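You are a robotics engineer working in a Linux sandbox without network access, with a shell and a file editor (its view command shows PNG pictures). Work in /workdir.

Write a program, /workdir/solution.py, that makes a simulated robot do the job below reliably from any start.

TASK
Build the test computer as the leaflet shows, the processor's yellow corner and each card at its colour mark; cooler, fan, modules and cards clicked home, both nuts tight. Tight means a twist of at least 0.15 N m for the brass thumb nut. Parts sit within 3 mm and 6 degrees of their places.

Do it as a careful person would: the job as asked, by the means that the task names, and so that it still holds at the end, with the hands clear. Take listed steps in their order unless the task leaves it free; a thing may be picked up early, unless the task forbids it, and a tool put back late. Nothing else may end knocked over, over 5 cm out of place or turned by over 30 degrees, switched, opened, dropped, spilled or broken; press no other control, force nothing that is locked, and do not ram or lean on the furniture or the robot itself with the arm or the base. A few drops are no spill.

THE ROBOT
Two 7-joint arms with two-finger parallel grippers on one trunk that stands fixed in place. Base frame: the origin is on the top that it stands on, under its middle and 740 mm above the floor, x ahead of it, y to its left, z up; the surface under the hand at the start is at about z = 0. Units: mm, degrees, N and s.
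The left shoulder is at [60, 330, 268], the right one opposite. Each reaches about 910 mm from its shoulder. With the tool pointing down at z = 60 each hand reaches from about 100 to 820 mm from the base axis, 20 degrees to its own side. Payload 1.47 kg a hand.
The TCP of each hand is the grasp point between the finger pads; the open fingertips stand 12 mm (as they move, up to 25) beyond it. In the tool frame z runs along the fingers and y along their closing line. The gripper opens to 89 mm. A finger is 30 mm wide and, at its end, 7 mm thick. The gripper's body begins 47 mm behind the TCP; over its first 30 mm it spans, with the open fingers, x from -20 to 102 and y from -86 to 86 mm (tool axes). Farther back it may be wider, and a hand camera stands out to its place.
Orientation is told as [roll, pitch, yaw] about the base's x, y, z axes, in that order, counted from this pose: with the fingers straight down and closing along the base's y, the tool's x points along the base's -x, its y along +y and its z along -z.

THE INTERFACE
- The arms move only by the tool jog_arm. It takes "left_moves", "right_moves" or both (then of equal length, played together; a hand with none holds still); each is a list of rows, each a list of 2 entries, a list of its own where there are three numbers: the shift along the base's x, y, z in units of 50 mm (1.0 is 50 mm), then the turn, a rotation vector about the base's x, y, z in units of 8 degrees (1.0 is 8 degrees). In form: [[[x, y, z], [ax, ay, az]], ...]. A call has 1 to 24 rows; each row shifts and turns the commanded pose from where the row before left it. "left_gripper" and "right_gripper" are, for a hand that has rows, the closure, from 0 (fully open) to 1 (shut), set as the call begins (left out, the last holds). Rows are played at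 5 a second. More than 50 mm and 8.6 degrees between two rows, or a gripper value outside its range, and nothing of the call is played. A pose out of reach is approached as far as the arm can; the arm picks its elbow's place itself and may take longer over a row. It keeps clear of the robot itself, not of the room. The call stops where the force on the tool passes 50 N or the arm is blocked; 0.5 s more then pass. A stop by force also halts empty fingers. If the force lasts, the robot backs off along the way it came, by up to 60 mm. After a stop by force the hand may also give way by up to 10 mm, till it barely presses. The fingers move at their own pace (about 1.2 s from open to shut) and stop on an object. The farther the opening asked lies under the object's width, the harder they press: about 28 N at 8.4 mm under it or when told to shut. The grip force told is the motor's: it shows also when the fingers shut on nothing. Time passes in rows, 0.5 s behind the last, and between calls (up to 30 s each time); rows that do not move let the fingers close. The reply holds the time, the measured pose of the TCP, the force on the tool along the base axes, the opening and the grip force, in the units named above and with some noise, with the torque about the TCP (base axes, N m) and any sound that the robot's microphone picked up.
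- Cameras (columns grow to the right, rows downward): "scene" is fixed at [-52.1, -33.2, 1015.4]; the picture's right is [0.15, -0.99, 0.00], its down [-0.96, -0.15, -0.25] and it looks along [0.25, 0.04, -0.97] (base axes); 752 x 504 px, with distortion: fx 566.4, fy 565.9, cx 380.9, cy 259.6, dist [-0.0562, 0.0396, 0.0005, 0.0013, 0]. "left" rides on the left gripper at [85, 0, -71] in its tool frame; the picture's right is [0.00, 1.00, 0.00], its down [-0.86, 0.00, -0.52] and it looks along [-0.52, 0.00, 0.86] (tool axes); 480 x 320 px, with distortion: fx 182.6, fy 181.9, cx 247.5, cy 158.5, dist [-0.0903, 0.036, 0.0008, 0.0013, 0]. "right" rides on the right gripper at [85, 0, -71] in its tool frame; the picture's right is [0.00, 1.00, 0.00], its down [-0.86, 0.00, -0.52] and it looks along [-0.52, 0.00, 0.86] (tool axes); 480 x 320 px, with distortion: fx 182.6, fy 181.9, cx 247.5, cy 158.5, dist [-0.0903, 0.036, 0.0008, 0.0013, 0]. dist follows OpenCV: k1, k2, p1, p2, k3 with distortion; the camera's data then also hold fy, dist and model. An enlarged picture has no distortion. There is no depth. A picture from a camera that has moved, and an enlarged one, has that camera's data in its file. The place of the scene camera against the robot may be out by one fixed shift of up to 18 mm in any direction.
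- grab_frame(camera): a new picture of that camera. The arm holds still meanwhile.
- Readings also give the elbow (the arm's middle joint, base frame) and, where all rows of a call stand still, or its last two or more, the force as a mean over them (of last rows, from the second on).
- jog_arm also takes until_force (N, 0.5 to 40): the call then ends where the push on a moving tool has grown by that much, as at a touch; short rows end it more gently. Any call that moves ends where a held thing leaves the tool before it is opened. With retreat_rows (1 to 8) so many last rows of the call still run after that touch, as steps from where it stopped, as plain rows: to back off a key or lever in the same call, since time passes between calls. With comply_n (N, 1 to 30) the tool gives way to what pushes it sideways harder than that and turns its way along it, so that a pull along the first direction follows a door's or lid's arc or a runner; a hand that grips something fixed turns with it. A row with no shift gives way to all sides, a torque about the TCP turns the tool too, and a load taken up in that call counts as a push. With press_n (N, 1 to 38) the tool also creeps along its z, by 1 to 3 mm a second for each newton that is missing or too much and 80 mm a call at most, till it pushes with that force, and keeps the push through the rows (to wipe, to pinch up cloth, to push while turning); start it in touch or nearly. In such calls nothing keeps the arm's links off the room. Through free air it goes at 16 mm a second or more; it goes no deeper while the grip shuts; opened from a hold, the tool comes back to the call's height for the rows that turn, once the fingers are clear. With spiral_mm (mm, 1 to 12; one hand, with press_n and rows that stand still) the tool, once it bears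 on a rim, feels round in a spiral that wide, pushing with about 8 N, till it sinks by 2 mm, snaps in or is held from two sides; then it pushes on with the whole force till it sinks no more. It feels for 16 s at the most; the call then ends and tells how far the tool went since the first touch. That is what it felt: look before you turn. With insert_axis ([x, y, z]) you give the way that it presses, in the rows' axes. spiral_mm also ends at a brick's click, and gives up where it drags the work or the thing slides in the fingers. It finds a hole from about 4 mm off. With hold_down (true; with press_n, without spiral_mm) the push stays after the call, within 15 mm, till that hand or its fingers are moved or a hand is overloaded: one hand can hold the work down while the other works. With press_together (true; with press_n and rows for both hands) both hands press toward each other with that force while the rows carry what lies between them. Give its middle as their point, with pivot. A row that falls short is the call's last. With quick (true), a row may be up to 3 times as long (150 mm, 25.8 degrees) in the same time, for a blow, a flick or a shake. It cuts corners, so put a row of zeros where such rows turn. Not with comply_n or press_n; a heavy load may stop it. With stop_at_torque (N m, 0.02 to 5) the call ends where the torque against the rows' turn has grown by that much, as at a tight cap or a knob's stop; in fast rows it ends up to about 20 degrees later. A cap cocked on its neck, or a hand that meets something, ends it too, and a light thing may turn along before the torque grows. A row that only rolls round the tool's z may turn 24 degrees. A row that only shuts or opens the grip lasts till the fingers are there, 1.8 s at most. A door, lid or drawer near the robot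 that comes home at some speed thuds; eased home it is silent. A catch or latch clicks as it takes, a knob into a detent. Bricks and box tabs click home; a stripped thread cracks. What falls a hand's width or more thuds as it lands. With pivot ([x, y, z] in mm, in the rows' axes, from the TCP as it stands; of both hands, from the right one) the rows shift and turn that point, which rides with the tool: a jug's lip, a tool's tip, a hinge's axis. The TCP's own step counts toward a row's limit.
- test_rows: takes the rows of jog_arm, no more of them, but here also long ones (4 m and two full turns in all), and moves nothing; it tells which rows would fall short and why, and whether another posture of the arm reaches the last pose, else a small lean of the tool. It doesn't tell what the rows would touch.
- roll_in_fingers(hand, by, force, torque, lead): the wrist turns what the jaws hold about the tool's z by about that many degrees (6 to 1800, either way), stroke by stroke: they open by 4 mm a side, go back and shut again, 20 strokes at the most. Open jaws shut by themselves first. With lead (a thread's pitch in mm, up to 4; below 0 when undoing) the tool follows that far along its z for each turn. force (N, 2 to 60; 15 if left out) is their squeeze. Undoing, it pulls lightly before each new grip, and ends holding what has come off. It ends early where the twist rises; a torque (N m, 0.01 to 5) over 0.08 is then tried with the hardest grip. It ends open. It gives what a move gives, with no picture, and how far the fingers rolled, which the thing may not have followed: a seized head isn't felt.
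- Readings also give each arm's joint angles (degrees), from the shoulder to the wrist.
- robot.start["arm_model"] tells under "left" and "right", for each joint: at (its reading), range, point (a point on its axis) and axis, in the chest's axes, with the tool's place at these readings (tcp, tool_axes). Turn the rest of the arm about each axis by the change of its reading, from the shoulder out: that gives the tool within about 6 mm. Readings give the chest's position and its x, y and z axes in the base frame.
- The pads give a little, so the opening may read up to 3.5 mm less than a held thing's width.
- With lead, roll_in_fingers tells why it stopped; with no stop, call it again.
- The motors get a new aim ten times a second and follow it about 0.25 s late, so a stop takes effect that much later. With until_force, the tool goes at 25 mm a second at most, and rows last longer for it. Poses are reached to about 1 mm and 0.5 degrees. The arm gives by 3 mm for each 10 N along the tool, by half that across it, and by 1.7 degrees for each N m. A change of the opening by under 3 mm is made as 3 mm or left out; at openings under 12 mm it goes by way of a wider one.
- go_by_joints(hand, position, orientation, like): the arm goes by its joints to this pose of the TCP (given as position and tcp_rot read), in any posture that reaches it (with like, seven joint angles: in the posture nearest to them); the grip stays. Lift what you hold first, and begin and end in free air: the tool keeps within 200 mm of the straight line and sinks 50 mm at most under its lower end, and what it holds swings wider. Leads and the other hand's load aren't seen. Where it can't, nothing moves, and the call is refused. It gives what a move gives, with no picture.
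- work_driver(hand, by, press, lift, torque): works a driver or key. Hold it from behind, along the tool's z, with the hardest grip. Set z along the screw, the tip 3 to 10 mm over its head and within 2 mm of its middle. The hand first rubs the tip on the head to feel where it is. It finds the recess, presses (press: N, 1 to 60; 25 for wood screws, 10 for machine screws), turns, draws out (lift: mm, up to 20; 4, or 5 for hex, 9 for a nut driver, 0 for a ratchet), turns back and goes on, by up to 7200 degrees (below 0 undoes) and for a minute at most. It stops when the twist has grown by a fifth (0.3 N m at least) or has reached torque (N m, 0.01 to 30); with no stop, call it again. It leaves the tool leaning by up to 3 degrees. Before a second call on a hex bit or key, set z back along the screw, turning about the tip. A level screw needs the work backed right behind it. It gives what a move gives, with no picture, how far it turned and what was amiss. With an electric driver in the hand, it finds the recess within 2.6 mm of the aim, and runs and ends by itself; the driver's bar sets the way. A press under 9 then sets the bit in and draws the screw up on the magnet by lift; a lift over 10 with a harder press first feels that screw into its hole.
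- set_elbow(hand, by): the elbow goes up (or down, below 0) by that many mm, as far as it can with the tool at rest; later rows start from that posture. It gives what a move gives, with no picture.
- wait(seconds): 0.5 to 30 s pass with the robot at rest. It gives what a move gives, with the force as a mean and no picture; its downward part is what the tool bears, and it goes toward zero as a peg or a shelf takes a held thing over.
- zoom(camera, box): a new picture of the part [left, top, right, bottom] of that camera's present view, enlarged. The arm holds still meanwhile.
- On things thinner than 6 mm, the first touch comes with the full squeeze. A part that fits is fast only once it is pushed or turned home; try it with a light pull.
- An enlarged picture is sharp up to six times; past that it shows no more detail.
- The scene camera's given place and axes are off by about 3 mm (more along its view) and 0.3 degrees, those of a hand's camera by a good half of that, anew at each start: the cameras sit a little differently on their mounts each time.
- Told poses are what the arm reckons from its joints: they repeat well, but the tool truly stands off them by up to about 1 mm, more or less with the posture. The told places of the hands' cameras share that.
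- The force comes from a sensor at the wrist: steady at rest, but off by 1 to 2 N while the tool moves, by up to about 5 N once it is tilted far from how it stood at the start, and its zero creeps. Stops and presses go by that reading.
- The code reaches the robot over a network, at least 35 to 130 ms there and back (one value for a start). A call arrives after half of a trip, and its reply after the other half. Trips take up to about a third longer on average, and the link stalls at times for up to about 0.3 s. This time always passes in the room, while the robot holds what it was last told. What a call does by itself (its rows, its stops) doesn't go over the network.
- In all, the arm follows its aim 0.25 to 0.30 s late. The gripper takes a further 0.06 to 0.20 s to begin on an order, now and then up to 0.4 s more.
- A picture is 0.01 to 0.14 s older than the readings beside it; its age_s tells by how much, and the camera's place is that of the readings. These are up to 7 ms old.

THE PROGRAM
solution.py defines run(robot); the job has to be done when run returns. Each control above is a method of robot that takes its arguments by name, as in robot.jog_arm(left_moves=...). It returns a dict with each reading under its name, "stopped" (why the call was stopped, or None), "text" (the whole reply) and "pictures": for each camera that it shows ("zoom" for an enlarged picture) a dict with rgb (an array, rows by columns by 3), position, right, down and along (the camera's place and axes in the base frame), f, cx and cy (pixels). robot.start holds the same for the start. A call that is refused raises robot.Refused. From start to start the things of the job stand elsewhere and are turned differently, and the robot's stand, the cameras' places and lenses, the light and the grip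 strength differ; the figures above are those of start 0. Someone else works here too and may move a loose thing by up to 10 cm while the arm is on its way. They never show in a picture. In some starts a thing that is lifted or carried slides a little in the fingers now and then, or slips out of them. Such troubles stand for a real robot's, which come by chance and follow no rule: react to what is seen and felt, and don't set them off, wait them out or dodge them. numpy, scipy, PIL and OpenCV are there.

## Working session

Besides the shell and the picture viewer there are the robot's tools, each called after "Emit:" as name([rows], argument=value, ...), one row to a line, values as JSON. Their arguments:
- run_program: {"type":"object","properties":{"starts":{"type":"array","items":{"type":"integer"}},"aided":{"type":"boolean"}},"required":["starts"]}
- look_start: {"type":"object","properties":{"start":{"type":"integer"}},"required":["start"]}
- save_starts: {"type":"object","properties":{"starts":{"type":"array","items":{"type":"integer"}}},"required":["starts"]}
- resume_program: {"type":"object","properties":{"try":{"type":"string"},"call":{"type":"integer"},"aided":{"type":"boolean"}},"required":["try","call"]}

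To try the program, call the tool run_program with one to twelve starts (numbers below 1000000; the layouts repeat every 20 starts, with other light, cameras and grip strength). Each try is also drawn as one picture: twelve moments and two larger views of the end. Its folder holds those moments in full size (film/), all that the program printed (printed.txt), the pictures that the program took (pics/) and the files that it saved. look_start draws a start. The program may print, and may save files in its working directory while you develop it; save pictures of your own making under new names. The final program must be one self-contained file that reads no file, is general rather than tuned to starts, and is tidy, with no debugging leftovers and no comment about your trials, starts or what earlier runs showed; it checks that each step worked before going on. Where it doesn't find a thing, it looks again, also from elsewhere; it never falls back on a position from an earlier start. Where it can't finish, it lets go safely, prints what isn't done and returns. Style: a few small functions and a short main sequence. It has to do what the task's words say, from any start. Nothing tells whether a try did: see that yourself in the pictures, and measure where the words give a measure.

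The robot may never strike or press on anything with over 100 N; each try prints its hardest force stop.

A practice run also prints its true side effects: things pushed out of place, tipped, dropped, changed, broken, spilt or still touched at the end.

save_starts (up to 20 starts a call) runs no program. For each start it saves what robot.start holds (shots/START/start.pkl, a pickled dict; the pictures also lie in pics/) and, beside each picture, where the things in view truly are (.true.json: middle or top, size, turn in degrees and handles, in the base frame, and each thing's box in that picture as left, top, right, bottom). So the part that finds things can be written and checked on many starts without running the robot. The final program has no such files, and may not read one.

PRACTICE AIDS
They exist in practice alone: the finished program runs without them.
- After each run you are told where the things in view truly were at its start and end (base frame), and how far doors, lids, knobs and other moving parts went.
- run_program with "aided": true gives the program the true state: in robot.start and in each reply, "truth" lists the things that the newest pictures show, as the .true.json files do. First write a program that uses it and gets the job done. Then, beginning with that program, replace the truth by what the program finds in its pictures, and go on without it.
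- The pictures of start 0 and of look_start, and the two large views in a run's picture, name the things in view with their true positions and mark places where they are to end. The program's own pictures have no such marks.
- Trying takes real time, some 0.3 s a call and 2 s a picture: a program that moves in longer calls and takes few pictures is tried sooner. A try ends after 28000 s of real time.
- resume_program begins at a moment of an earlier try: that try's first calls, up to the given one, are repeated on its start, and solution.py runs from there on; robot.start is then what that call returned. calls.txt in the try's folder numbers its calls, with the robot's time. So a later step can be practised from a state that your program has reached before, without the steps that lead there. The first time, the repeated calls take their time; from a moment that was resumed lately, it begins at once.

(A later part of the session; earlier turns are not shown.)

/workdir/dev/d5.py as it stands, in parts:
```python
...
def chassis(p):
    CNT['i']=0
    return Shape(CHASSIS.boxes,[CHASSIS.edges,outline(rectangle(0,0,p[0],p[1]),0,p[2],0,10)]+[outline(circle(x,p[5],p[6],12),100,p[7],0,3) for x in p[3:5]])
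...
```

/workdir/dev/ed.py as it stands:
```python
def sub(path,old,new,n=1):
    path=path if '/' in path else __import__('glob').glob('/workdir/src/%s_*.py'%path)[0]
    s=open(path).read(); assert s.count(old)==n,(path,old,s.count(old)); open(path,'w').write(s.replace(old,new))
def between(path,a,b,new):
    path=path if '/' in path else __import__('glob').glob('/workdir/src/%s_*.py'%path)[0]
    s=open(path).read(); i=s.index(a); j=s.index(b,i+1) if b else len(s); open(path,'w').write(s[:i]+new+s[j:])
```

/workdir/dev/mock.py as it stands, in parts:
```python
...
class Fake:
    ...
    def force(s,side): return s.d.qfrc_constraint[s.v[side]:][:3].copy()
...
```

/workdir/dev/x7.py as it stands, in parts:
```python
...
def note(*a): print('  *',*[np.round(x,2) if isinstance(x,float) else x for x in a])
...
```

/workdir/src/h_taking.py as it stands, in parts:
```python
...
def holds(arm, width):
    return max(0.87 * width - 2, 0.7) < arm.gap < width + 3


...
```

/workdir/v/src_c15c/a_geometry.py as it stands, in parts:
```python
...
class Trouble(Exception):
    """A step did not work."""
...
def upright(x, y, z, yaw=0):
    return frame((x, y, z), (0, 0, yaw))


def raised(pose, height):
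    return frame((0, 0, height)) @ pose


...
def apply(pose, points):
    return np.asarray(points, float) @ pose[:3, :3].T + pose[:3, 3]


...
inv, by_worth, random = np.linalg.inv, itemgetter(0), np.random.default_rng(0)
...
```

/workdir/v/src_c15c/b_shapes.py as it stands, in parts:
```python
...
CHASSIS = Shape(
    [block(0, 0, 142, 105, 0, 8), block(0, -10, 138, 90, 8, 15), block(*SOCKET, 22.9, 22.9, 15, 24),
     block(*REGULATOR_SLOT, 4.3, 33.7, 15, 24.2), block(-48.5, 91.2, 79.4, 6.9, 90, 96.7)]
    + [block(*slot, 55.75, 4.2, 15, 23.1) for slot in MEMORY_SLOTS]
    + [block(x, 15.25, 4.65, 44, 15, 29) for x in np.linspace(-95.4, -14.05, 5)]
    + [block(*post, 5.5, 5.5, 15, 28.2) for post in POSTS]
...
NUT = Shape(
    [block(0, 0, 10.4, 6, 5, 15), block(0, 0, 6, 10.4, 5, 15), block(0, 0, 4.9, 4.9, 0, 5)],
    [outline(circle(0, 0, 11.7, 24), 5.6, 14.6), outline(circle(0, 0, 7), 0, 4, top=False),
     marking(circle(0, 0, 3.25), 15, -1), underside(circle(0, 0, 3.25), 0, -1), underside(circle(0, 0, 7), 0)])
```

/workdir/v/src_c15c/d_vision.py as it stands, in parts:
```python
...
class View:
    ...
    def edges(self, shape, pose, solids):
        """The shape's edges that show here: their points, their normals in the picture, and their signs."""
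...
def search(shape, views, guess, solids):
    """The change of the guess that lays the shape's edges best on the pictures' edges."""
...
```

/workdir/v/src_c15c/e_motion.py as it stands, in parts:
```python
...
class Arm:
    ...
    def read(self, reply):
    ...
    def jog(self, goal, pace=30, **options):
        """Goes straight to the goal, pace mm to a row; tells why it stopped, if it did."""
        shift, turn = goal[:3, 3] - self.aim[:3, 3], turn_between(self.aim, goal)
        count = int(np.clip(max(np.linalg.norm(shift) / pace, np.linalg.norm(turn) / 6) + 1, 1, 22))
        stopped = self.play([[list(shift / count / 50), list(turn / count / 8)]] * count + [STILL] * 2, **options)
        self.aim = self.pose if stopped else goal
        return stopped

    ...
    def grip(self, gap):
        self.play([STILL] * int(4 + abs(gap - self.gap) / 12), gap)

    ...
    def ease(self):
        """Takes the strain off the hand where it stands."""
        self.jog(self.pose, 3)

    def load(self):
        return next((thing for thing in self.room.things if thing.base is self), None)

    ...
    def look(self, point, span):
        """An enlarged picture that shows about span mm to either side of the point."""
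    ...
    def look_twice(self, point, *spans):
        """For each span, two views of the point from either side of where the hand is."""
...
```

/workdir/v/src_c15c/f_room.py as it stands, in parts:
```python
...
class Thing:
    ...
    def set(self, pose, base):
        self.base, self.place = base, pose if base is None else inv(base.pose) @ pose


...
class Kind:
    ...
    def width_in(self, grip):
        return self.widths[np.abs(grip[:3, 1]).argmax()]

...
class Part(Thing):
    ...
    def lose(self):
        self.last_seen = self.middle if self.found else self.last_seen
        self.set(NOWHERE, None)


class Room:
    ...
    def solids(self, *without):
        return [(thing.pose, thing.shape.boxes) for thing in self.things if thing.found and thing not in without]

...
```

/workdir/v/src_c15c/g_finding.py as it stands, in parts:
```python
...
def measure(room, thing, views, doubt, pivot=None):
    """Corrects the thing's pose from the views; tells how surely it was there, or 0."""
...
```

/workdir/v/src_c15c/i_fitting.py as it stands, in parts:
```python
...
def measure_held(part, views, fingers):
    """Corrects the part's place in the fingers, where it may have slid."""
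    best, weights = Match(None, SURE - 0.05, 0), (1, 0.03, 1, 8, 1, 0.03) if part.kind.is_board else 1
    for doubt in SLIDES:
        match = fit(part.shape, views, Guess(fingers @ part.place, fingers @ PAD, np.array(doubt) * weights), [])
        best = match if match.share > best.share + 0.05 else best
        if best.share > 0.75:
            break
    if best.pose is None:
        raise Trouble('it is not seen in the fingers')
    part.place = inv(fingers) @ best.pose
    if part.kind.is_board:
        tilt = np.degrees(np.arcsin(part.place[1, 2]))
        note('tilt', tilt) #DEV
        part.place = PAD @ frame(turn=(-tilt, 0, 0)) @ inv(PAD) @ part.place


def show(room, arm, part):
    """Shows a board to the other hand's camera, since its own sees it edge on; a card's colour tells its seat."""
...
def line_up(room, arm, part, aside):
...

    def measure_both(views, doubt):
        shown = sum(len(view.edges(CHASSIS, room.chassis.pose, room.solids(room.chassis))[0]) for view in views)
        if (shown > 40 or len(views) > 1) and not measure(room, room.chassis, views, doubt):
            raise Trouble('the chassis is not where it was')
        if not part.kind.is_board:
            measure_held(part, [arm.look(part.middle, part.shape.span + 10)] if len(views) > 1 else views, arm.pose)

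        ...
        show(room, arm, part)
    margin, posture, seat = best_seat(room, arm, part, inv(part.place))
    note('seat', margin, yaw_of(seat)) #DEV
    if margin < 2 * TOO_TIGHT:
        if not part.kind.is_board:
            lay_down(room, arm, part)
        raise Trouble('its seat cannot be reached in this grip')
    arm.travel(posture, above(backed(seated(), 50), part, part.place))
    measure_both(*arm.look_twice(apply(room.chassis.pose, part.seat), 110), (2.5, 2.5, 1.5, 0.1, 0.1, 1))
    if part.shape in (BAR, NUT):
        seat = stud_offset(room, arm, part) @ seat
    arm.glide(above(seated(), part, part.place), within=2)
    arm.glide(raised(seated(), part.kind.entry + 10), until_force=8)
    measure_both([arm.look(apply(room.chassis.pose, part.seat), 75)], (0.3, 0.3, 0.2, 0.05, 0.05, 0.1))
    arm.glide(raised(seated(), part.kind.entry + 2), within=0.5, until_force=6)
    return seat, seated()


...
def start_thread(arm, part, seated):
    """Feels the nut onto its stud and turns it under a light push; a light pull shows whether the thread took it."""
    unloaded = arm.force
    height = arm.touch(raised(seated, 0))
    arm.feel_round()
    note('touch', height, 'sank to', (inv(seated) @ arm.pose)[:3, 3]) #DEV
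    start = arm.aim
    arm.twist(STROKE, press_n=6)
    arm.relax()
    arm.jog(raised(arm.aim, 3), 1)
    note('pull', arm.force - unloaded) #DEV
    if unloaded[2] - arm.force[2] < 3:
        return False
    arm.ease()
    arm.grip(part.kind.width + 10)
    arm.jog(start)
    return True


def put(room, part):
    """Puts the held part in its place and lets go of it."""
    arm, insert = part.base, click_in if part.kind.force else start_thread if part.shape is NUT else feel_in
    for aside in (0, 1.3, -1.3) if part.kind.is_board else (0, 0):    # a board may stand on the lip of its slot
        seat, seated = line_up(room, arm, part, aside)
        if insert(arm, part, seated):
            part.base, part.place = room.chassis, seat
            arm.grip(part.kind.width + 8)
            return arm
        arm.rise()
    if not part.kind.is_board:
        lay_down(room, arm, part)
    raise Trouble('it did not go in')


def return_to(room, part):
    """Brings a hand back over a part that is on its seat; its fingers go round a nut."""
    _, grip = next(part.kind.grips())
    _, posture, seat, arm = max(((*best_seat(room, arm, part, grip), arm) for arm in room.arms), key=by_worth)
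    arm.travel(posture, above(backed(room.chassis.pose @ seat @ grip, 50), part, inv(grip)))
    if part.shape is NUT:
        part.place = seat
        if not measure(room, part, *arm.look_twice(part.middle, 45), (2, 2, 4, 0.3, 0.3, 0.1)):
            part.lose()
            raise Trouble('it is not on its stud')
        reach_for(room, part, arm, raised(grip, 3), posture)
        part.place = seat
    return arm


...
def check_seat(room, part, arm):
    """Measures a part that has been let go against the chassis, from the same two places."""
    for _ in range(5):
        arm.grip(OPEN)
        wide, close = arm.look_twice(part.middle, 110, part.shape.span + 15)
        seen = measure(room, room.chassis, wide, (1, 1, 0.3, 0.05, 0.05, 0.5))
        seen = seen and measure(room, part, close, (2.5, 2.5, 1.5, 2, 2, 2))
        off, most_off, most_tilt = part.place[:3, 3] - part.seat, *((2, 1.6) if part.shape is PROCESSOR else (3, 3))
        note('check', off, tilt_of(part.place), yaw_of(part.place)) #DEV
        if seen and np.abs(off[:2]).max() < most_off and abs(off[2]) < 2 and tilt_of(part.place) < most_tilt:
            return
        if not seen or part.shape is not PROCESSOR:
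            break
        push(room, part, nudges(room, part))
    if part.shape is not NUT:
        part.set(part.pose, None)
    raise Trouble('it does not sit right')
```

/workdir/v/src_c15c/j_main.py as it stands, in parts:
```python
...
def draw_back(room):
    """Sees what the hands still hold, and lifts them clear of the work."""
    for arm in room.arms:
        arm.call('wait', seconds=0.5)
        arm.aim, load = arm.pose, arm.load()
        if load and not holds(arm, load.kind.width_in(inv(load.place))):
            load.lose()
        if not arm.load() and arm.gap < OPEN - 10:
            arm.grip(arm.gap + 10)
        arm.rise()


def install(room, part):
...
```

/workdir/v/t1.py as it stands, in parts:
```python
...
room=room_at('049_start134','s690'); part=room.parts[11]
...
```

View /workdir/v/a.png

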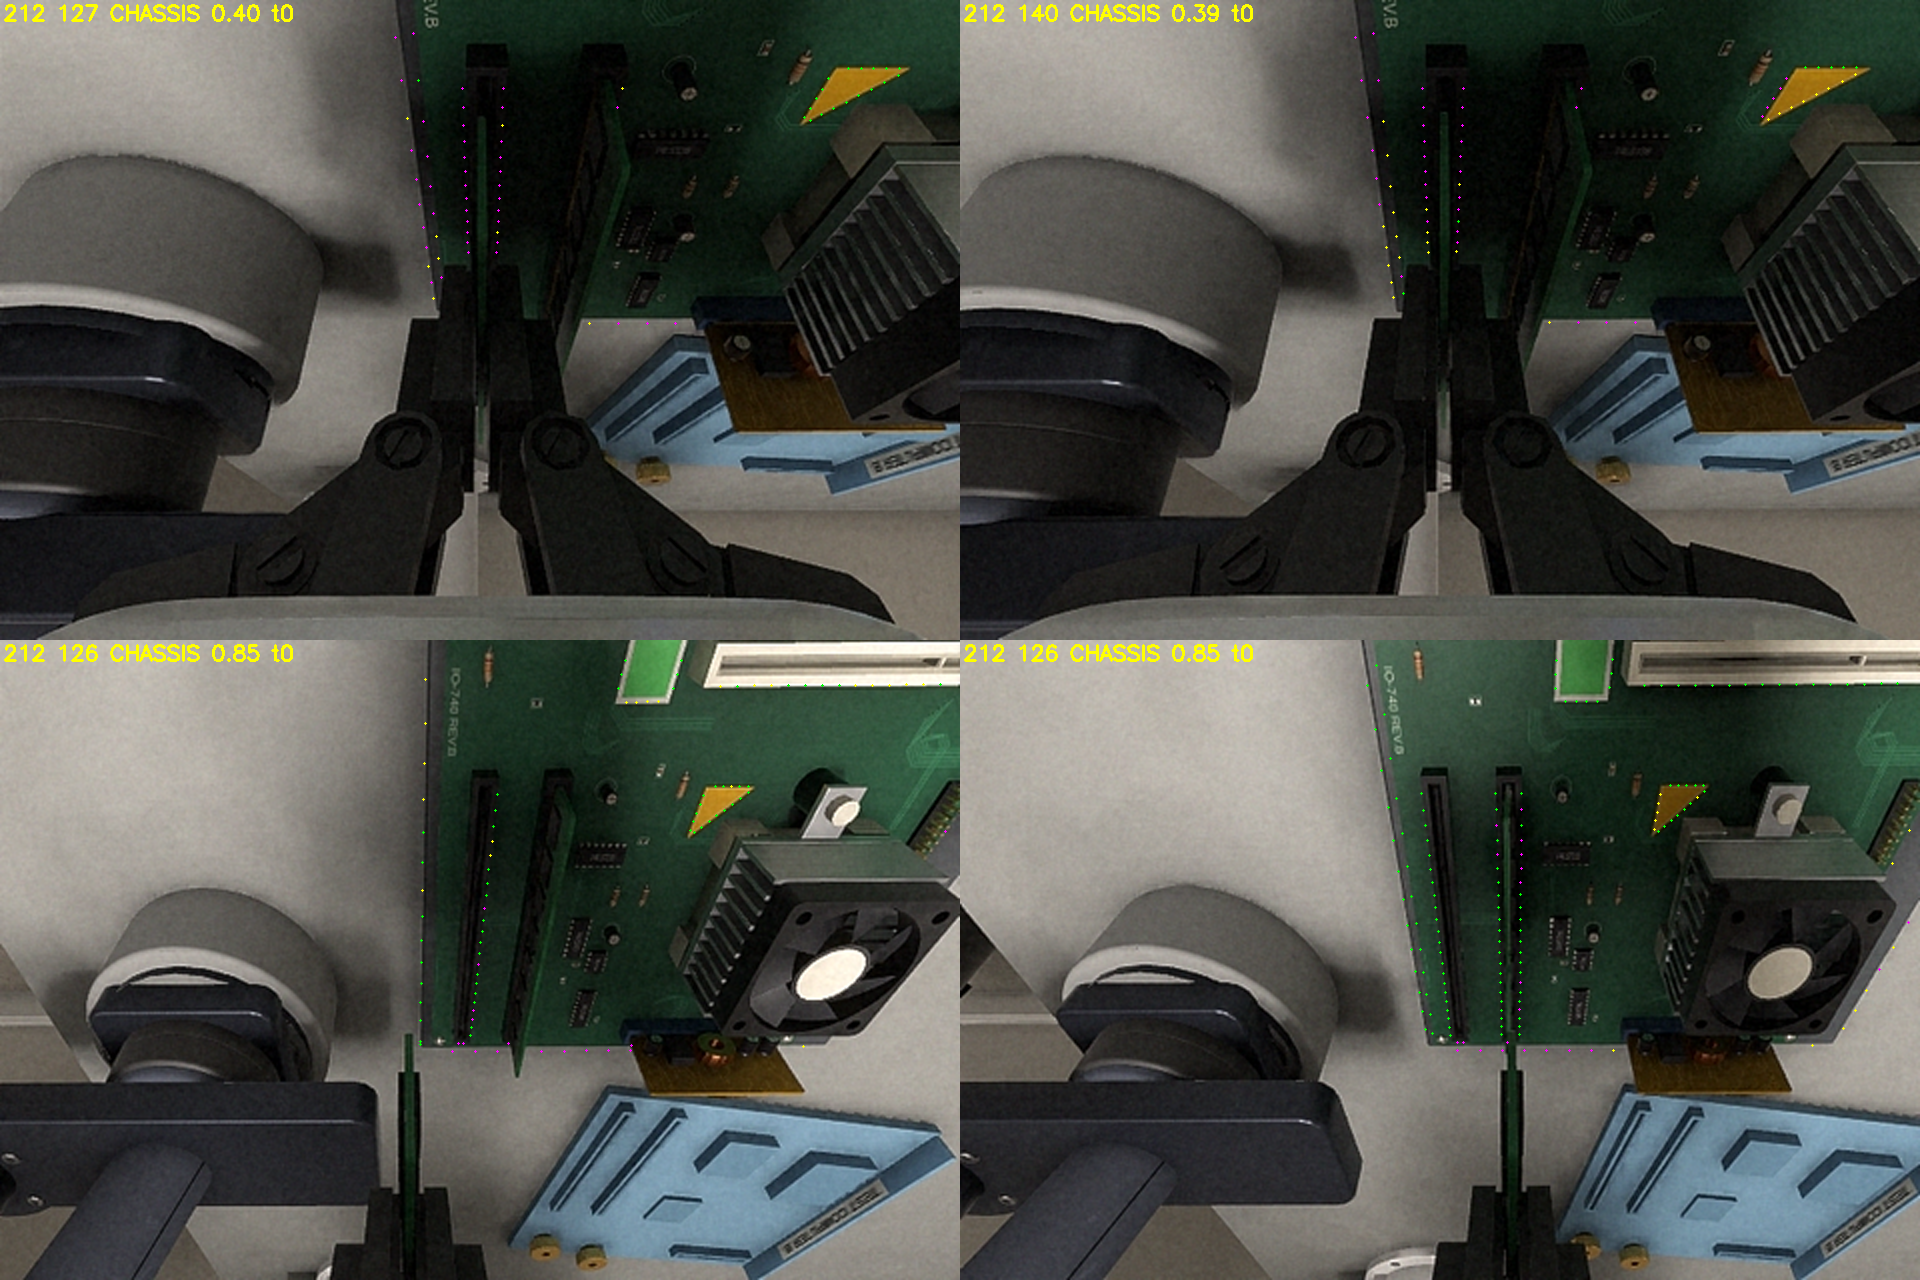

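```bash
cd /workdir && export PYTHONPATH=$PYTHONPATH:dev && python3 - <<'E'
from ed import *
between('i','''    arm.jog(raised(arm.aim, 3), 1)
''','''def put(room''','''    for _ in range(5):
        arm.jog(raised(arm.aim, 2), 1)
        note('pull', arm.force - unloaded) #DEV
        if unloaded[2] - arm.force[2] > 3.5:
            arm.ease()
            arm.grip(part.kind.width + 10)
            arm.jog(start)
            return True
    return False


''')
between('i','''    def measure_both(views, doubt):
''','''    if part.kind.is_board:
        show(''','''''')
sub('i','''    measure_both(*arm.look_twice(apply(room.chassis.pose, part.seat), 110), (2.5, 2.5, 1.5, 0.1, 0.1, 1))
''','''    if not measure(room, room.chassis, *arm.look_twice(apply(room.chassis.pose, part.seat), 110), (2.5, 2.5, 1.5, 0.1, 0.1, 1)):
        raise Trouble('the chassis is not where it was')
    if not part.kind.is_board:
        measure_held(part, [arm.look(part.middle, part.shape.span + 10)], arm.pose)
''',1)
sub('i','''    measure_both([arm.look(apply(room.chassis.pose, part.seat), 75)], (0.3, 0.3, 0.2, 0.05, 0.05, 0.1))
''','''    view = arm.look(apply(room.chassis.pose, part.seat), 75)
    if len(view.edges(CHASSIS, room.chassis.pose, room.solids(room.chassis))[0]) > 40:
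        measure(room, room.chassis, [view], (0.3, 0.3, 0.2, 0.05, 0.05, 0.1))
    if not part.kind.is_board:
        measure_held(part, [view], arm.pose)
''',1)
sub('j','''        if load and not holds(arm, load.kind.width_in(inv(load.place))):
            load.lose()
''','''        if load and not holds(arm, load.kind.width_in(inv(load.place))):
            seat = room.chassis.pose @ upright(*load.seat)
            if load.shape is NUT and np.linalg.norm((load.pose - seat)[:2, 3]) < 12:    # it may be on its stud
                load.set(seat, room.chassis)
            else:
                load.lose()
''',1)
sub('i','''(2, 2, 4, 0.3, 0.3, 0.1)''','''(2, 2, 5, 0.3, 0.3, 0.1)''',1)
E
sed -n '/^def line_up/,/^def touches/p' src/i_fitting.py; python3 dev/sum.py 058_start218 '1[01]' 1500; grep -n -B12 -A3 "fit#117" runs/058_start218/printed.txt | cut -c1-180
```

```text
def line_up(room, arm, part, aside):
    """Brings the part to just over its seat, measuring both on the way; gives the seat, and the tool's pose for it."""
    def seated():
        return room.chassis.pose @ seat @ inv(part.place) @ frame((0, aside, 0))

    if part.kind.is_board:
        show(room, arm, part)
    margin, posture, seat = best_seat(room, arm, part, inv(part.place))
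    note('seat', margin, yaw_of(seat)) #DEV
    if margin < 2 * TOO_TIGHT:
        if not part.kind.is_board:
            lay_down(room, arm, part)
        raise Trouble('its seat cannot be reached in this grip')
    arm.travel(posture, above(backed(seated(), 50), part, part.place))
    if not measure(room, room.chassis, *arm.look_twice(apply(room.chassis.pose, part.seat), 110), (2.5, 2.5, 1.5, 0.1, 0.1, 1)):
        raise Trouble('the chassis is not where it was')
    if not part.kind.is_board:
        measure_held(part, [arm.look(part.middle, part.shape.span + 10)], arm.pose)
    if part.shape in (BAR, NUT):
        seat = stud_offset(room, arm, part) @ seat
    arm.glide(above(seated(), part, part.place), within=2)
    arm.glide(raised(seated(), part.kind.entry + 10), until_force=8)
    view = arm.look(apply(room.chassis.pose, part.seat), 75)
    if len(view.edges(CHASSIS, room.chassis.pose, room.solids(room.chassis))[0]) > 40:
        measure(room, room.chassis, [view], (0.3, 0.3, 0.2, 0.05, 0.05, 0.1))
    if not part.kind.is_board:
        measure_held(part, [view], arm.pose)
    arm.glide(raised(seated(), part.kind.entry + 2), within=0.5, until_force=6)
    return seat, seated()


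def touches(arm, part, seated):
##### 058_start218 10 nut#442: {rec#115 NUT 0.87 x2 [455 -358 7] tilt 1} pick right tilt 0.0 tool tilt 0.0 mid [-0 0 18.6] Nt95 Nt48(#117 0,-0,-1,0,0,0) 
   !! nut: it is not where it was
      Cs84 Cr99 Cr98 Nt96 {rec#122 NUT 0.00 x1 [440 -354 19] tilt 102} {rec#123 NUT 0.00 x1 [440 -354 19] tilt 105} {rec#124 NUT 0.76 x1 [434 -405 13] tilt 9} surveyed s478 []
11 nut#478: {rec#125 NUT 0.94 x2 [218 -359 11] tilt 44} pick left tilt 43.7 tool tilt 1.9 mid [0.9 -0 17.1] Nt92 Nt70 [g23.2] lay [446.3 130.9 30.5] tool tilt 45.0 part tilt 0.4 margin 21.8 {rec#128 NUT 0.68 x2 [442 119 8] tilt 3} pick left tilt 0.0 tool tilt 0.0 mid [-0 0 18.6] Nt88 Nt79 [g23.5] seat 35.0 0.0 Cs80 Nt80 Sd86 Cs85 Nt78 touch 11.3 sank to [-1.4 -1.7 -6.0] pull [1.5 -4 -6.2] T.. [g23.2] T-15 [g23.2] T-15 Cs81 Nt74 check [0.8 -0.0 -0.0] 0.3 0.0
10 nut#641: {rec#138 NUT 0.90 x2 [434 -404 7] tilt 2} pick right tilt 0.0 tool tilt 0.0 mid [-0 0 18.6] Nt92 Nt91 [g23.5] seat 35.0 150.0 Cs88 Nt80 Sd76 Cs77 Nt76 touch 9.2 sank to [0.0 0.4 -4.0] pull [3.9 1.9 -8.2] T.. [g22.9] T-20 Cs87 Nt84 check [1.4 0.1 -0.4] 0.5 149.9
RESULT built real 1459 cpu 157 zoo 163/99 go_ 107/120 jog 503/778 wai 4/2
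511-  #448 729s jog r  p[426.2, -333.5, 188.8] r[0.1, 0.2, -0.1] F[-0.2, 0.3, 0.2] g88.7/0  
512-  rec#115 NUT 0.87 x2 [ 455. -358.    7.] tilt 1
513-  #450 743s go_ r  p[413.2, -292.3, 369.3] r[-2.0, 0.2, 95.6] F[-0.8, -0.3, 0.0] g88.7/0 [-18, -27, 18, 118, 8, 85, 82] 
514-  #451 745s go_ r  p[345.1, -350.4, 500.0] r[0.2, -0.1, -179.9] F[0.0, 0.2, 0.2] g88.7/0 [14, -27, -11, 96, -5, 111, 3] 
515-  #452 748s go_ l  p[374.3, 65.1, 385.0] r[-4.2, 5.4, 163.2] F[-0.3, 0.6, -0.5] g88.7/0 [59, -15, -12, 107, -10, 85, 31] 
516-  #453 749s go_ l  p[344.4, 349.6, 499.7] r[0.1, 0.1, 179.9] F[-0.4, 0.8, -0.7] g88.7/0 [55, -36, -30, 95, -19, 115, 21] 
517-  * pick right tilt 0.0 tool tilt 0.0 mid [-0.    0.   18.62]
518-  #456 752s go_ r  p[444.4, -343.7, 342.2] r[0.7, -0.9, -117.5] F[-0.7, 0.2, 0.2] g88.7/0 [5, -18, -6, 117, -3, 81, -62] 
519-  #457 754s go_ r  p[455.2, -358.6, 169.1] r[-0.1, 0.2, -56.7] F[-0.2, 0.4, 0.3] g88.7/0 [-2, -10, -2, 138, 0, 52, -127] 
520-  #458 757s jog r {'gripper': 0.62} p[455.3, -358.5, 169.2] r[0.0, 0.1, -56.7] F[-0.2, 0.0, 0.4] g33.6/0  
521-  fit#116 NUT 0.95 [ 0.1   0.59 -0.03  0.   -0.    0.09]
522-  #460 763s jog r {'force': 8} p[455.5, -358.3, 51.5] r[0.0, 0.1, -56.7] F[0.0, 0.3, -0.4] g33.6/0  
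523:  fit#117 NUT 0.48 [ 0.1  -0.15 -0.55  0.05  0.02  0.  ]
524-nut: it is not where it was
525-  #463 766s jog r {'gripper': 0.51} p[455.5, -358.3, 51.5] r[0.0, 0.1, -56.7] F[0.1, 0.7, -0.1] g43.5/0  
526-  #464 768s jog r  p[454.8, -358.2, 71.0] r[0.0, 0.1, -56.7] F[-0.2, 0.2, 0.6] g43.5/0  
```

```bash
cd /workdir && python3 - <<'E'
import glob,re,collections
C=collections.Counter(); N=collections.Counter(); S=collections.defaultdict(list)
for d in sorted(glob.glob('runs/*')):
    try: t=open(d+'/printed.txt').read()
    except: continue
    if 'DROP' in t or '== ' not in t: continue
    part=None
    for l in t.split('\n'):
        m=re.match(r'== (\d+) ',l)
        if m: part=int(m[1]); N[part]+=1
        if 'left the tool' in l and part is not None:
            C[part]+=1; S[d[5:]].append((part,re.search(r' p\[([^\]]*)\]',l)[1].split(',')[2].strip()))
print({k:(C[k],N[k]) for k in sorted(N)})
for k,v in S.items(): print(k,v)
E
```

```text
{0: (0, 53), 1: (1, 59), 2: (1, 59), 3: (3, 52), 4: (2, 53), 5: (1, 48), 6: (1, 50), 7: (0, 47), 8: (2, 50), 9: (3, 45), 10: (10, 49), 11: (5, 38)}
036_start42 [(1, '168.9')]
042_start41 [(2, '500.3')]
042_start44 [(10, '154.3')]
043_start40 [(10, '232.0')]
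043_start41 [(5, '172.0')]
044_start50 [(6, '133.3')]
046_start70 [(10, '173.2')]
046_start72 [(3, '85.8')]
046_start73 [(11, '57.0')]
048_start61 [(9, '172.8')]
048_start68 [(10, '53.5'), (10, '177.1'), (10, '56.1'), (10, '167.5')]
049_start134 [(9, '65.3'), (11, '143.0')]
050_start144 [(8, '113.2')]
050_start145 [(10, '168.8'), (11, '47.7')]
050_start150 [(10, '49.6')]
058_start209 [(4, '179.2'), (4, '171.5')]
058_start212 [(3, '231.5'), (8, '114.5')]
058_start213 [(3, '196.2'), (11, '170.0')]
058_start214 [(10, '189.0')]
058_start217 [(11, '227.5')]
058_start220 [(9, '74.0')]
```

```bash
cd /workdir && export PYTHONPATH=$PYTHONPATH:dev && python3 dev/sum.py 051_start160 '[12]' 3000;  python3 dev/sum.py 051_start169 '[12]' 3000; python3 dev/sum.py 051_start166 '0' 3000;  python3 dev/sum.py 051_start161 '[012]' 2000
```

```text
##### 051_start160 1 cooler#131: {rec#75 COOLER 0.25 x2 [145 -96 43] tilt 90} {rec#76 COOLER 0.30 x2 [152 -100 24] tilt 5} pick left tilt 0.0 tool tilt 0.0 mid [-0 0 11.5] Cr79 Cr78 [g52.0] DROP l20 [g12.0] 
   !! cooler: dropped on purpose
      Cs84 Cr73 Cr91 Fn89 Rr66 My87 My86 Cd91 Cd77 Cd86 Br68 Nt90 Nt97 {rec#92 COOLER 0.23 x1 [171 -93 34] tilt 5} {rec#93 COOLER 0.28 x1 [164 -89 30] tilt 5} {rec#94 COOLER 0.05 x1 [331 -292 46] tilt 90} {rec#95 COOLER 0.24 x1 [157 -77 43] tilt 108} surveyed s184 [] {rec#96 COOLER 0.35 x2 [157 -87 21] tilt 2} {rec#97 COOLER 0.35 x2 [157 -87 21] tilt 6} pick left tilt 0.0 tool tilt 0.0 mid [-0 0 11.5] Cr59 Cr43(#99 -0,-0,-0,-0,-0,0) <#204 TOUCH> 
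   !! cooler: the left hand met something
      Cs83 Cr70 Cr90 Fn92 Rr69 My90 My79 Cd95 Cd76 Cd88 Br68 Nt90 Nt93 {rec#113 COOLER 0.21 x1 [170 -92 34] tilt 5} {rec#114 COOLER 0.25 x1 [171 -98 42] tilt 114} {rec#115 COOLER 0.06 x1 [333 -275 47] tilt 81} {rec#116 COOLER 0.28 x1 [168 -73 46] tilt 109} surveyed s231 [] {rec#117 COOLER 0.25 x2 [174 -75 57] tilt 110} {rec#118 COOLER 0.20 x2 [173 -86 38] tilt 7} pick right tilt 110.4 tool tilt 17.4 mid [25.9 -0 7.6] Cr65 Cr36(#120 -0,-0,-0,-0,-0,-0) 
   !! cooler: it is not where it was
      Cs84 Cr67 Cr90 Fn91 Rr66 My90 My82 Cd91 Cd76 Cd85 Br68 Nt89 Nt99 {rec#134 COOLER 0.24 x1 [176 -107 49] tilt 21} {rec#135 COOLER 0.25 x1 [168 -101 45] tilt 114} {rec#136 COOLER 0.27 x1 [172 -74 46] tilt 107} {rec#137 COOLER 0.14 x1 [332 -207 39] tilt 81} surveyed s276 [] {rec#138 COOLER 0.25 x2 [171 -87 37] tilt 7} {rec#139 COOLER 0.24 x2 [170 -87 35] tilt 6} push left [48.3 12.9 0] tool tilt 7.7 z 11.9 [g0.0] pushed [45.3 13.1 0] {rec#140 COOLER 0.35 x2 [209 -72 43] tilt 119} {rec#141 COOLER 0.29 x2 [211 -74 46] tilt 119} push right [43.3 -25 0] tool tilt 4.3 z 23.6 [g0.0] pushed [40.8 -25.3 0.3] {rec#142 COOLER 0.21 x2 [222 -80 31] tilt 5} {rec#143 COOLER 0.16 x2 [223 -78 32] tilt 174} pick right tilt 0.0 tool tilt 0.5 mid [23.1 -0 7.5] Cr20(#144 -0,-1,-0,0,0,1) 
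   !! cooler: it is not where it was
      Cs82 Cr70 Cr91 Fn82 Rr68 My91 My73 Cd92 Cd76 Cd84 Br70 Nt91 Nt92 {rec#158 COOLER 0.25 x1 [221 -89 43] tilt 7} {rec#159 COOLER 0.28 x1 [210 -83 29] tilt 168} {rec#160 COOLER 0.08 x1 [333 -283 47] tilt 81} {rec#161 COOLER 0.06 x1 [222 -55 30] tilt 173} surveyed s355 [] {rec#162 COOLER 0.21 x2 [207 -78 47] tilt 77} {rec#163 COOLER 0.20 x2 [206 -79 47] tilt 77} push right [48.3 12.9 0] tool tilt 1.2 z 53.3 [g0.0] pushed [45.9 13 -0.3] {rec#164 COOLER 0.22 x2 [230 -85 51] tilt 19} {rec#165 COOLER 0.21 x2 [271 32 46] tilt 99} pick left tilt 19.0 tool tilt 16.4 mid [-28.9 -0 8.5] Cr19(#166 0,-1,-0,-0,0,-0) 
   !! cooler: it is not where it was
      Cs81 Cr76(#168 5,1,-3,-0,0,-0) Cr93 Fn83 Rr80 My76(#172 5,0,0,0,0,0) My81 Cd91 Cd74 Cd84 Br68 Nt86 Nt95 {rec#180 COOLER 0.29 x1 [216 -84 32] tilt 7} {rec#181 COOLER 0.28 x1 [210 -83 30] tilt 169} {rec#182 COOLER 0.06 x1 [212 -80 24] tilt 176} surveyed s414 [] {rec#183 COOLER 0.23 x2 [204 -81 23] tilt 163} {rec#184 C
RESULT [1, 2] real 4659 cpu 1448 zoo 271/184 go_ 148/289 jog 241/197 wai 20/9
##### 051_start169 1 cooler#117: pick right tilt 0.0 tool tilt 0.0 mid [-0 0 11.5] Cr83 Cr82 [g51.9] seat 27.9 180.0 DROP t0.5 <#135 heard: thud> [g0.0] 
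   !! cooler: dropped on purpose
      Cs81 Cr80 Cr98 Fn81 Rr89 My92 My81 Cd92 Cd82 Cd86 Br92 Nt75 Nt91 {rec#80 COOLER 0.03 x1 [329 -121 51] tilt 101} {rec#81 COOLER 0.46 x1 [459 -202 27] tilt 172} surveyed s160 [] {rec#82 COOLER 0.27 x2 [458 -201 23] tilt 174} {rec#83 COOLER 0.27 x2 [458 -201 24] tilt 173} pick right tilt 174.2 tool tilt 31.5 mid [35.7 -0 7.5] Cr66 Cr44(#85 -0,0,-1,0,0,0) [g51.9] lay [440 -161.0 24.2] tool tilt 70.0 part tilt 72.8 margin 21.5 {rec#86 COOLER 0.03 x2 [446 -194 55] tilt 115} {rec#87 COOLER 0.06 x2 [529 -200 71] tilt 86} 
   !! cooler: it is not where it was
      Cs80 Cr79 Cr97 Fn81 Rr89 My94 My83 Cd94 Cd80 Cd85 Br90 Nt77 Nt90 {rec#101 COOLER 0.43 x1 [443 -196 26] tilt 173} surveyed s219 [] {rec#102 COOLER 0.32 x2 [441 -193 22] tilt 176} {rec#103 COOLER 0.30 x2 [440 -194 22] tilt 180} pick left tilt 176.3 tool tilt 60.5 mid [-20.0 -0 7.5] Cr67 Cr56 [g52.8] lay [418.5 -180 37.0] tool tilt 30.0 part tilt 89.9 margin 35.0 {rec#106 COOLER 0.04 x2 [476 -180 22] tilt 178} {rec#107 COOLER 0.09 x2 [346 -173 44] tilt 55} 
   !! cooler: it is not where it was
      Cs80 Cr81 Cr91 Fn82 Rr89 My92 My83 Cd92 Cd73 Cd83 Br90 Nt75 Nt91 {rec#121 COOLER 0.02 x1 [451 -187 44] tilt 110} {rec#122 COOLER 0.35 x1 [496 -182 31] tilt 173} surveyed s281 [] {rec#123 COOLER 0.13 x2 [496 -177 25] tilt 177} {rec#124 COOLER 0.13 x2 [496 -177 24] tilt 179} pick left tilt 176.7 tool tilt 64.4 mid [-22.0 -0 7.5] Cr66 Cr55 [g52.8] lay [417.4 -180 37.4] tool tilt 30.0 part tilt 85.1 margin 35.0 {rec#127 COOLER 0.10 x2 [493 -179 23] tilt 179} {rec#128 COOLER 0.10 x2 [493 -179 22] tilt 179} 
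   !! cooler: it is not where it was
      Cs80 Cr80 Cr98 Fn81 Rr89 My93 My83 Cd95 Cd83 Cd84 Br89 Nt75 Nt92 {rec#142 COOLER 0.02 x1 [451 -189 44] tilt 110} {rec#143 COOLER 0.35 x1 [496 -183 30] tilt 174} surveyed s339 [] {rec#144 COOLER 0.15 x2 [495 -180 23] tilt 179} {rec#145 COOLER 0.15 x2 [495 -181 23] tilt 178} pick left tilt 178.3 tool tilt 61.2 mid [-25.7 0 9.0] Cr53 Cr50 [g51.9] lay [413.5 -180 36.4] tool tilt 30.0 part tilt 88.2 margin 35.0 {rec#148 COOLER 0.24 x2 [494 -185 23] tilt 180} {rec#149 COOLER 0.17 x2 [532 -260 40] tilt 54} pick left tilt 179.6 tool tilt 63.3 mid [-31.4 -0 7.5] Cr55 Cr54 [g51.9] lay [408.5 -180 31.7] tool tilt 30.0 part tilt 87.0 margin 35.0 {rec#152 COOLER 0.11 x2 [494 -182 23] tilt 179} {rec#153 COOLER 0.09 x2 [535 -239 32] tilt 38} pick left tilt 179.1 tool tilt 63.5 mid [-30.3 0 8.4] Cr56 Cr56 [g51.9] lay [409.2 -180 33.4] tool tilt 30.0 part tilt 86.8 margin 35.0 {rec#156 COOLER 0.11 x2 [483 -180 30] tilt 127} {rec#157 COOLER 0.27 x2 [494 -179 23] tilt 177} pick left tilt 176.8 tool tilt 64.1 mid [-22.8 -0 7.5] Cr54 Cr49(#159 -0,-0,-0,-0,0,-0) [g52.4] lay [416.6 -180 36.8] tool tilt 30.0 part tilt 83.2 margin 35.0 {rec#160 COOLER 0.11 x2 [494 -180 23] tilt 179} {rec#161 COOLER 0.13 x2 [547 -238
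RESULT [1, 2] real 3858 cpu 883 zoo 229/113 go_ 132/201 jog 202/179 wai 20/36
##### 051_start166 0 processor#28: pick right tilt 0.0 tool tilt 0.0 mid [-0 0 18.7] Pr91 Pr97 [g44.8] seat 15.0 0.0 DROP t0.7 <#44 heard: thud> [g0.0] 
   !! processor: dropped on purpose
      Cs81 Cr72 Cr76 Cr87 Fn66 Rr96 My82 My81 Cd94 Cd84 Cd72 Br68 Nt87 Nt89 {rec#55 PROCESSOR 0.02 x1 [259 -55 40] tilt 107} {rec#56 PROCESSOR 0.00 x1 [281 -153 19] tilt 150} {rec#57 PROCESSOR 0.53 x1 [293 -30 17] tilt 160} surveyed s71 [] {rec#58 PROCESSOR 0.68 x2 [292 -30 15] tilt 160} pick right tilt 160.0 tool tilt 56.3 mid [-16.7 -0 10.6] Pr79 Pr84 [g44.8] lay [400 140.3 29.8] tool tilt 30.0 part tilt 73.8 margin 32.1 {rec#61 PROCESSOR 0.63 x2 [403 141 2] tilt 1} pick left tilt 0.0 tool tilt 0.0 mid [-0 0 20.7] Pr97 Pr88 [g0.0] 
   !! processor: the fingers missed it
      Cs82 Cr72 Cr77 Cr85 Fn66 Rr95 My82 My81 Cd97 Cd85 Cd74 Br68 Nt91 Nt89 {rec#78 PROCESSOR 0.79 x1 [404 136 7] tilt 1} surveyed s149 [] {rec#79 PROCESSOR 0.59 x2 [404 135 2] tilt 1} pick right tilt 0.0 tool tilt 0.0 mid [-0 0 20.7] Pr95 Pr88 [g44.8] seat 15.0 0.0 <#173 heard: thud | stopped (right hand): the held thing left the tool> 
   !! processor: the right arm was stopped on its way
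      Cs83 Cr75 Cr76 Cr86 Fn69 Rr89 My75 My88 Cd96 Cd86 Cd74 Br68 Nt90 Nt88 {rec#96 PROCESSOR 0.01 x1 [342 137 34] tilt 58} {rec#97 PROCESSOR 0.72 x1 [317 156 8] tilt 165} surveyed s198 [] {rec#98 PROCESSOR 0.71 x2 [317 157 8] tilt 163} push right [-0 -50 0] tool tilt 20.5 z 8.5 [g0.0] pushed [0.1 -47.9 -0.3] {rec#99 PROCESSOR 0.05 x2 [300 120 18] tilt 129} {rec#100 PROCESSOR 0.72 x2 [318 158 6] tilt 164} push right [-0 -50 0] tool tilt 34.3 z 7.5 [g0.0] pushed [0.1 -47.3 0] {rec#101 PROCESSOR 0.12 x2 [326 151 4] tilt 1} {rec#102 PROCESSOR 0.63 x2 [318 157 6] tilt 164} push right [-0 -50 0] tool tilt 19.5 z 4.7 [g0.0] pushed [0 -47.6 0.3] {rec#103 PROCESSOR 0.75 x2 [326 145 4] tilt 167} push left [-0 -50 0] tool tilt 29.4 z 5.7 [g0.0] pushed [-0.2 -47.1 0.6] {rec#104 PROCESSOR 0.03 x2 [319 101 20] tilt 134} {rec#105 PROCESSOR 0.66 x2 [325 143 6] tilt 169} push right [12.9 -48.3 0] tool tilt 8.8 z 0.5 [g0.0] pushed [12.6 -45.9 0.1] {rec#106 PROCESSOR 0.71 x2 [334 117 2] tilt 179} pick left tilt 179.0 tool tilt 25.8 mid [17.9 -0 21.0] Pr80 Pr79 [g44.8] lay [400 133.2 24.5] tool tilt 70.0 part tilt 83.5 margin 21.9 {rec#109 PROCESSOR 0.77 x2 [399 183 5] tilt 178} pick left tilt 178.4 tool tilt 30.4 mid [25.2 0 16.2] Pr78 Pr90 [g44.8] lay [400 136.1 24.5] tool tilt 70.0 part tilt 81.0 margin 21.9 
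   !! processor: it cannot be got into a good grip
      Cs82 Cr67 Cr78 Cr86 Fn67 Rr91 My83 My84 Cd95 Cd85 Cd74 Br68 Nt90 Nt91 {rec#126 PROCESSOR 0.64 x1 [407 130 14] tilt 4} surveyed s381 [] {rec#127 PROCESSOR 0.79 x2 [406 126 -0] tilt 0} pick left tilt 0.0 tool tilt 0.0 mid [-0 0 20.7] Pr96 Pr83 [g36.5] 
   !! processor: the fingers missed it
      Cs83 Cr75 Cr76 Cr86 Fn67 Rr86 My86 My85 Cd96 Cd86 Cd68 Br68 Nt89 Nt90 {rec#144 PROCESSOR 0.75 x1 [408 129 8] tilt 1} surveyed s428 [] {rec#145 PROCESSOR 0.78 x2 [409 129 2] tilt 1} pick lef
RESULT [0] real 2899 cpu 472 zoo 261/131 go_ 145/187 jog 258/241 wai 23/10
##### 051_start161 0 processor#31: pick right tilt 0.0 tool tilt 0.0 mid [-0 0 18.7] Pr98 Pr74 [g44.8] DROP l110 <#46 heard: thud> [g0.0] 
   !! processor: dropped on purpose
      Cs85 Cr57 Cr67 Cr86 Fn78 Rr98 My77 My80 Cd93 Cd68 Cd70 Br68 Nt94 Nt77 {rec#58 PROCESSOR 0.80 x1 [277 -141 19] tilt 1} surveyed s73 [] {rec#59 PROCESSOR 0.84 x2 [278 -143 22] tilt 0} pick right tilt 0.0 tool tilt 0.0 mid [-0 0 18.7] Pr96 Pr87 [g44.8] seat 15.0 0.0 Cs65 Pr64 Pr64 Pr64 Cs89 Pr71 Pr69 Pr69 touch 7.2 Cs78 Pr89 check [-0.0 -0.5 -1.3] 0.9 0.2
1 cooler#120: pick right tilt 0.0 tool tilt 0.0 mid [-0 0 11.5] Cr82 Cr85 [g52.1] DROP l110 <#137 heard: thud> [g0.0] 
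   !! cooler: dropped on purpose
      Cs84 Cr59 Cr68 Fn79 Rr93 My76 My76 Cd95 Cd70 Cd72 Br67 Nt90 Nt76 {rec#87 COOLER 0.42 x1 [349 -155 34] tilt 1} surveyed s163 [] {rec#88 COOLER 0.48 x2 [349 -157 36] tilt 1} pick right tilt 0.0 tool tilt 0.0 mid [-0 0 11.5] Cr74 Cr75 [g52.1] seat 35.0 0.0 Cs64 Cr65 Cr67 Cr67 Cs94 Cr68 Cr68 Cr68 touch 2.2 press 1 [0.6 -0.3 -0.5]
2 fan#212: {rec#99 FAN 0.62 x2 [266 -65 5] tilt 1} pick left tilt 0.0 tool tilt 0.0 mid [-0 0 18.3] Fn96 Fn85 [g50.1] seat 35.0 0.0 DROP t0.5 <#237 heard: thud> [g0.0] 
   !! fan: dropped on purpose
      Cs85 Cr62 Cr69 Rr85 My78 My78 Cd95 Cd70 Cd69 Br67 Nt91 Nt77 {rec#114 FAN 0.23 x1 [299 56 14] tilt 11} {rec#115 FAN 0.21 x1 [298 56 15] tilt 8} {rec#116 FAN 0.01 x1 [293 -101 36] tilt 100} {rec#117 FAN 0.27 x1 [299 74 16] tilt 1} {rec#118 FAN 0.10 x1 [251 -79 39] tilt 51} {rec#119 FAN 0.23 x1 [490 76 45] tilt 69} {rec#120 FAN 0.10 x1 [498 -32 39] tilt 101} {rec#121 FAN 0.18 x1 [45 -568 43] tilt 113} surveyed s267 [] {rec#122 FAN 0.17 x2 [303 65 28] tilt 4} {rec#123 FAN 0.17 x2 [303 65 28] tilt 4} pick left tilt 0.0 tool tilt 0.0 mid [-0 0 18.3] Fn62 Fn67 [g50.1] seat 35.0 0.0 Cs90 Fn62 Fn66 Fn66 Cs99 Fn73 Fn75 Fn74 touch 5.5 pressed [-0.3 -1.0 0.5] felt [-0.4 -1.1 0.5] press 1 [-0.4 -1.1 0.5]
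RESULT built real 1635 cpu 255 zoo 129/83 go_ 53/64 jog 121/120 wai 11/5
```

```bash
cd /workdir && export PYTHONPATH=$PYTHONPATH:dev && cat dev/r5.py dev/dv.py dev/g3.py; python3 dev/g3.py 051_start160:96,117,140,162 051_start169:82,106,123
```

```text
from dv import *
import multiprocessing as mp
IDX={'MEMORY':4,'CARD':6,'REGULATOR':3,'COOLER':1,'FAN':2,'PROCESSOR':0,'BAR':9,'NUT':10}
def job(a):
    run,k=a; run=glob.glob('runs/%s*'%run)[0][5:]; f=fits(run)[k]; cps=pickle.load(open('runs/%s/cp.pkl'%run,'rb'))
    key=max((c['n'],str(kk),kk) for kk,c in cps.items() if not str(kk).startswith('wide') and c['n']<=f['n'])[2] if any(not str(kk).startswith('wide') and c['n']<=f['n'] for kk,c in cps.items()) else next(kk for kk in cps if not str(kk).startswith('wide'))
    room=room_at(run,key); sh=shape_of(f['name'])
    same=[p for p in room.parts if p.shape is sh]
    part=next((p for p in same if not any(np.allclose(p.pose,s[0],atol=3) for s in f['solids'])),same[0])
    room.solids=lambda *w: f['solids']; views=[viewof(d) for d in f['views']]
    part.set(NOWHERE,None)
    if len(views)>1 and '--prior' in sys.argv: part.set(f['pose'],None)
    t=time.time(); w,pose=recognise(room,part,views,f['place']); t=time.time()-t
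    im=draw(views[0],[(sh,pose)],1.5,f['solids'])[:, 90:630].copy()
    cv2.putText(im,'%s %d: %.2f t%.0f (old %.2f t%.0f) %.0fs'%(run[-3:],k,w,tilt_of(pose),f['share'],tilt_of(f['pose']),t),(3,20),0,.6,(255,255,0),2)
    return cv2.resize(im,None,fx=.75,fy=.75,interpolation=cv2.INTER_AREA),(run[-3:],k,round(w,2),round(tilt_of(pose)),apply(pose,sh.middle).round(1).tolist())
if __name__=='__main__':
    jobs=[(s.split(':')[0],int(k)) for s in sys.argv[1:] if ':' in s for k in s.split(':')[1].split(',')]
    with mp.Pool(2) as p: R=p.map(job,jobs,1)
    for r in R: print(*r[1])
    montage([r[0] for r in R],4,'v/a.png')
import sys,glob,pickle,time,json
sys.path[:0]=['/workdir']
exec(''.join(open(p).read() for p in sorted(glob.glob('/workdir/src/[a-z]_*.py'))))
from tools import montage
np.set_printoptions(precision=2,suppress=True,linewidth=170)
def camof(p):
    C=frame(p['position']); C[:3,:3]=np.c_[p['right'],p['down'],p['along']]; return C
def delta(A,B):
    D=inv(A)@B; return np.r_[D[:3,3],turn_between(np.eye(4),D)]
def draw(v,items,scale=2,solids=[]):
    im=cv2.resize(v.rgb.astype(np.uint8),None,fx=scale,fy=scale,interpolation=cv2.INTER_CUBIC)
    for shape,pose in items:
        P,n,s=v.edges(shape,pose,solids)
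        if not len(P): continue
        u=v.project(apply(pose,P)); m,f=v.nearest_edges(u,n,s,1.5)
        for a,mm,ff in zip(u,m,f):
            cv2.circle(im,tuple(np.round((a+.5)*scale-.5).astype(int).tolist()),1,(0,255,0) if ff and abs(mm)<.5 else (255,255,0) if ff and abs(mm)<1 else (255,0,255),-1)
    return im
def shape_of(n): return globals()[n]
def guess_of(f): return Guess(f['prior'],f['pivot'],f['doubt'])
def viewof(d): return View(d,d['camera'],d['hand'],d.get('grey',np.median(d['rgb'],(0,1))))
def fits(run): return pickle.load(open(glob.glob('/workdir/runs/%s/fits.pkl'%run)[0],'rb'))
class _R:
    class Refused(Exception): pass
def room_at(run,key):
    CP=pickle.load(open('/workdir/runs/%s/cp.pkl'%run,'rb'))[key]
    r=_R(); r.start=CP['start']; room=Room(r); nodes=room.things+room.arms
    for o,d in zip(nodes,CP['nodes']): vars(o).update(d)
    for t,b in zip(room.things,CP['bases']): t.base=None if b is None else nodes[b]
    vars(room).update(CP['room']); return room
def data(run): return pickle.load(open('/workdir/runs/%s/data.pkl'%run,'rb'))
NAMES={'processor':'processor','cooler':'processor cooler','fan':'cooler fan','regulator':'regulator module','memory module':'memory module','card':'card','clamp bar':'clamp bar','nut':'brass thumb nut','chassis':'test computer chassis','chip holder':'chip holder','card holder':'card holder'}
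EXTRA={5:[dict(name='brass thumb nut',centre=[166,-312,11],yaw=140,tilt=90)]}
def truth_of(layout):
    T={}
    for f in glob.glob('/workdir/shots/%d/pics/*.true.json'%layout):
        d=json.load(open(f)); d=d if isinstance(d,list) else d.get('things',d)
        for t in d: T[(t['name'],tuple(t['centre']))]=t
    return list(T.values())
from dv import *
ims=[]
for spec in sys.argv[1:]:
    run,names=spec.split(':'); F=fits(run+'*')
    for name in names.split(','):
      for k,f in enumerate(F):
        if name=='rec' and 'place' in f or f['name']==name or name==str(k):
            for d in f['views']:
                v=viewof(d); im=draw(v,[(shape_of(f['name']),f['pose'])],2,f['solids'])
                cv2.putText(im,'%s %d %s %.2f t%.0f'%(run[-3:],k,f['name'],f['share'],tilt_of(f['pose'])),(3,20),0,.7,(255,255,0),2); ims.append(im)
if len(ims)>4: ims=[cv2.resize(im,None,fx=2/3,fy=2/3,interpolation=cv2.INTER_AREA) for im in ims]
montage(ims[:12],2 if len(ims)<=4 else 3,'v/a.png')
```

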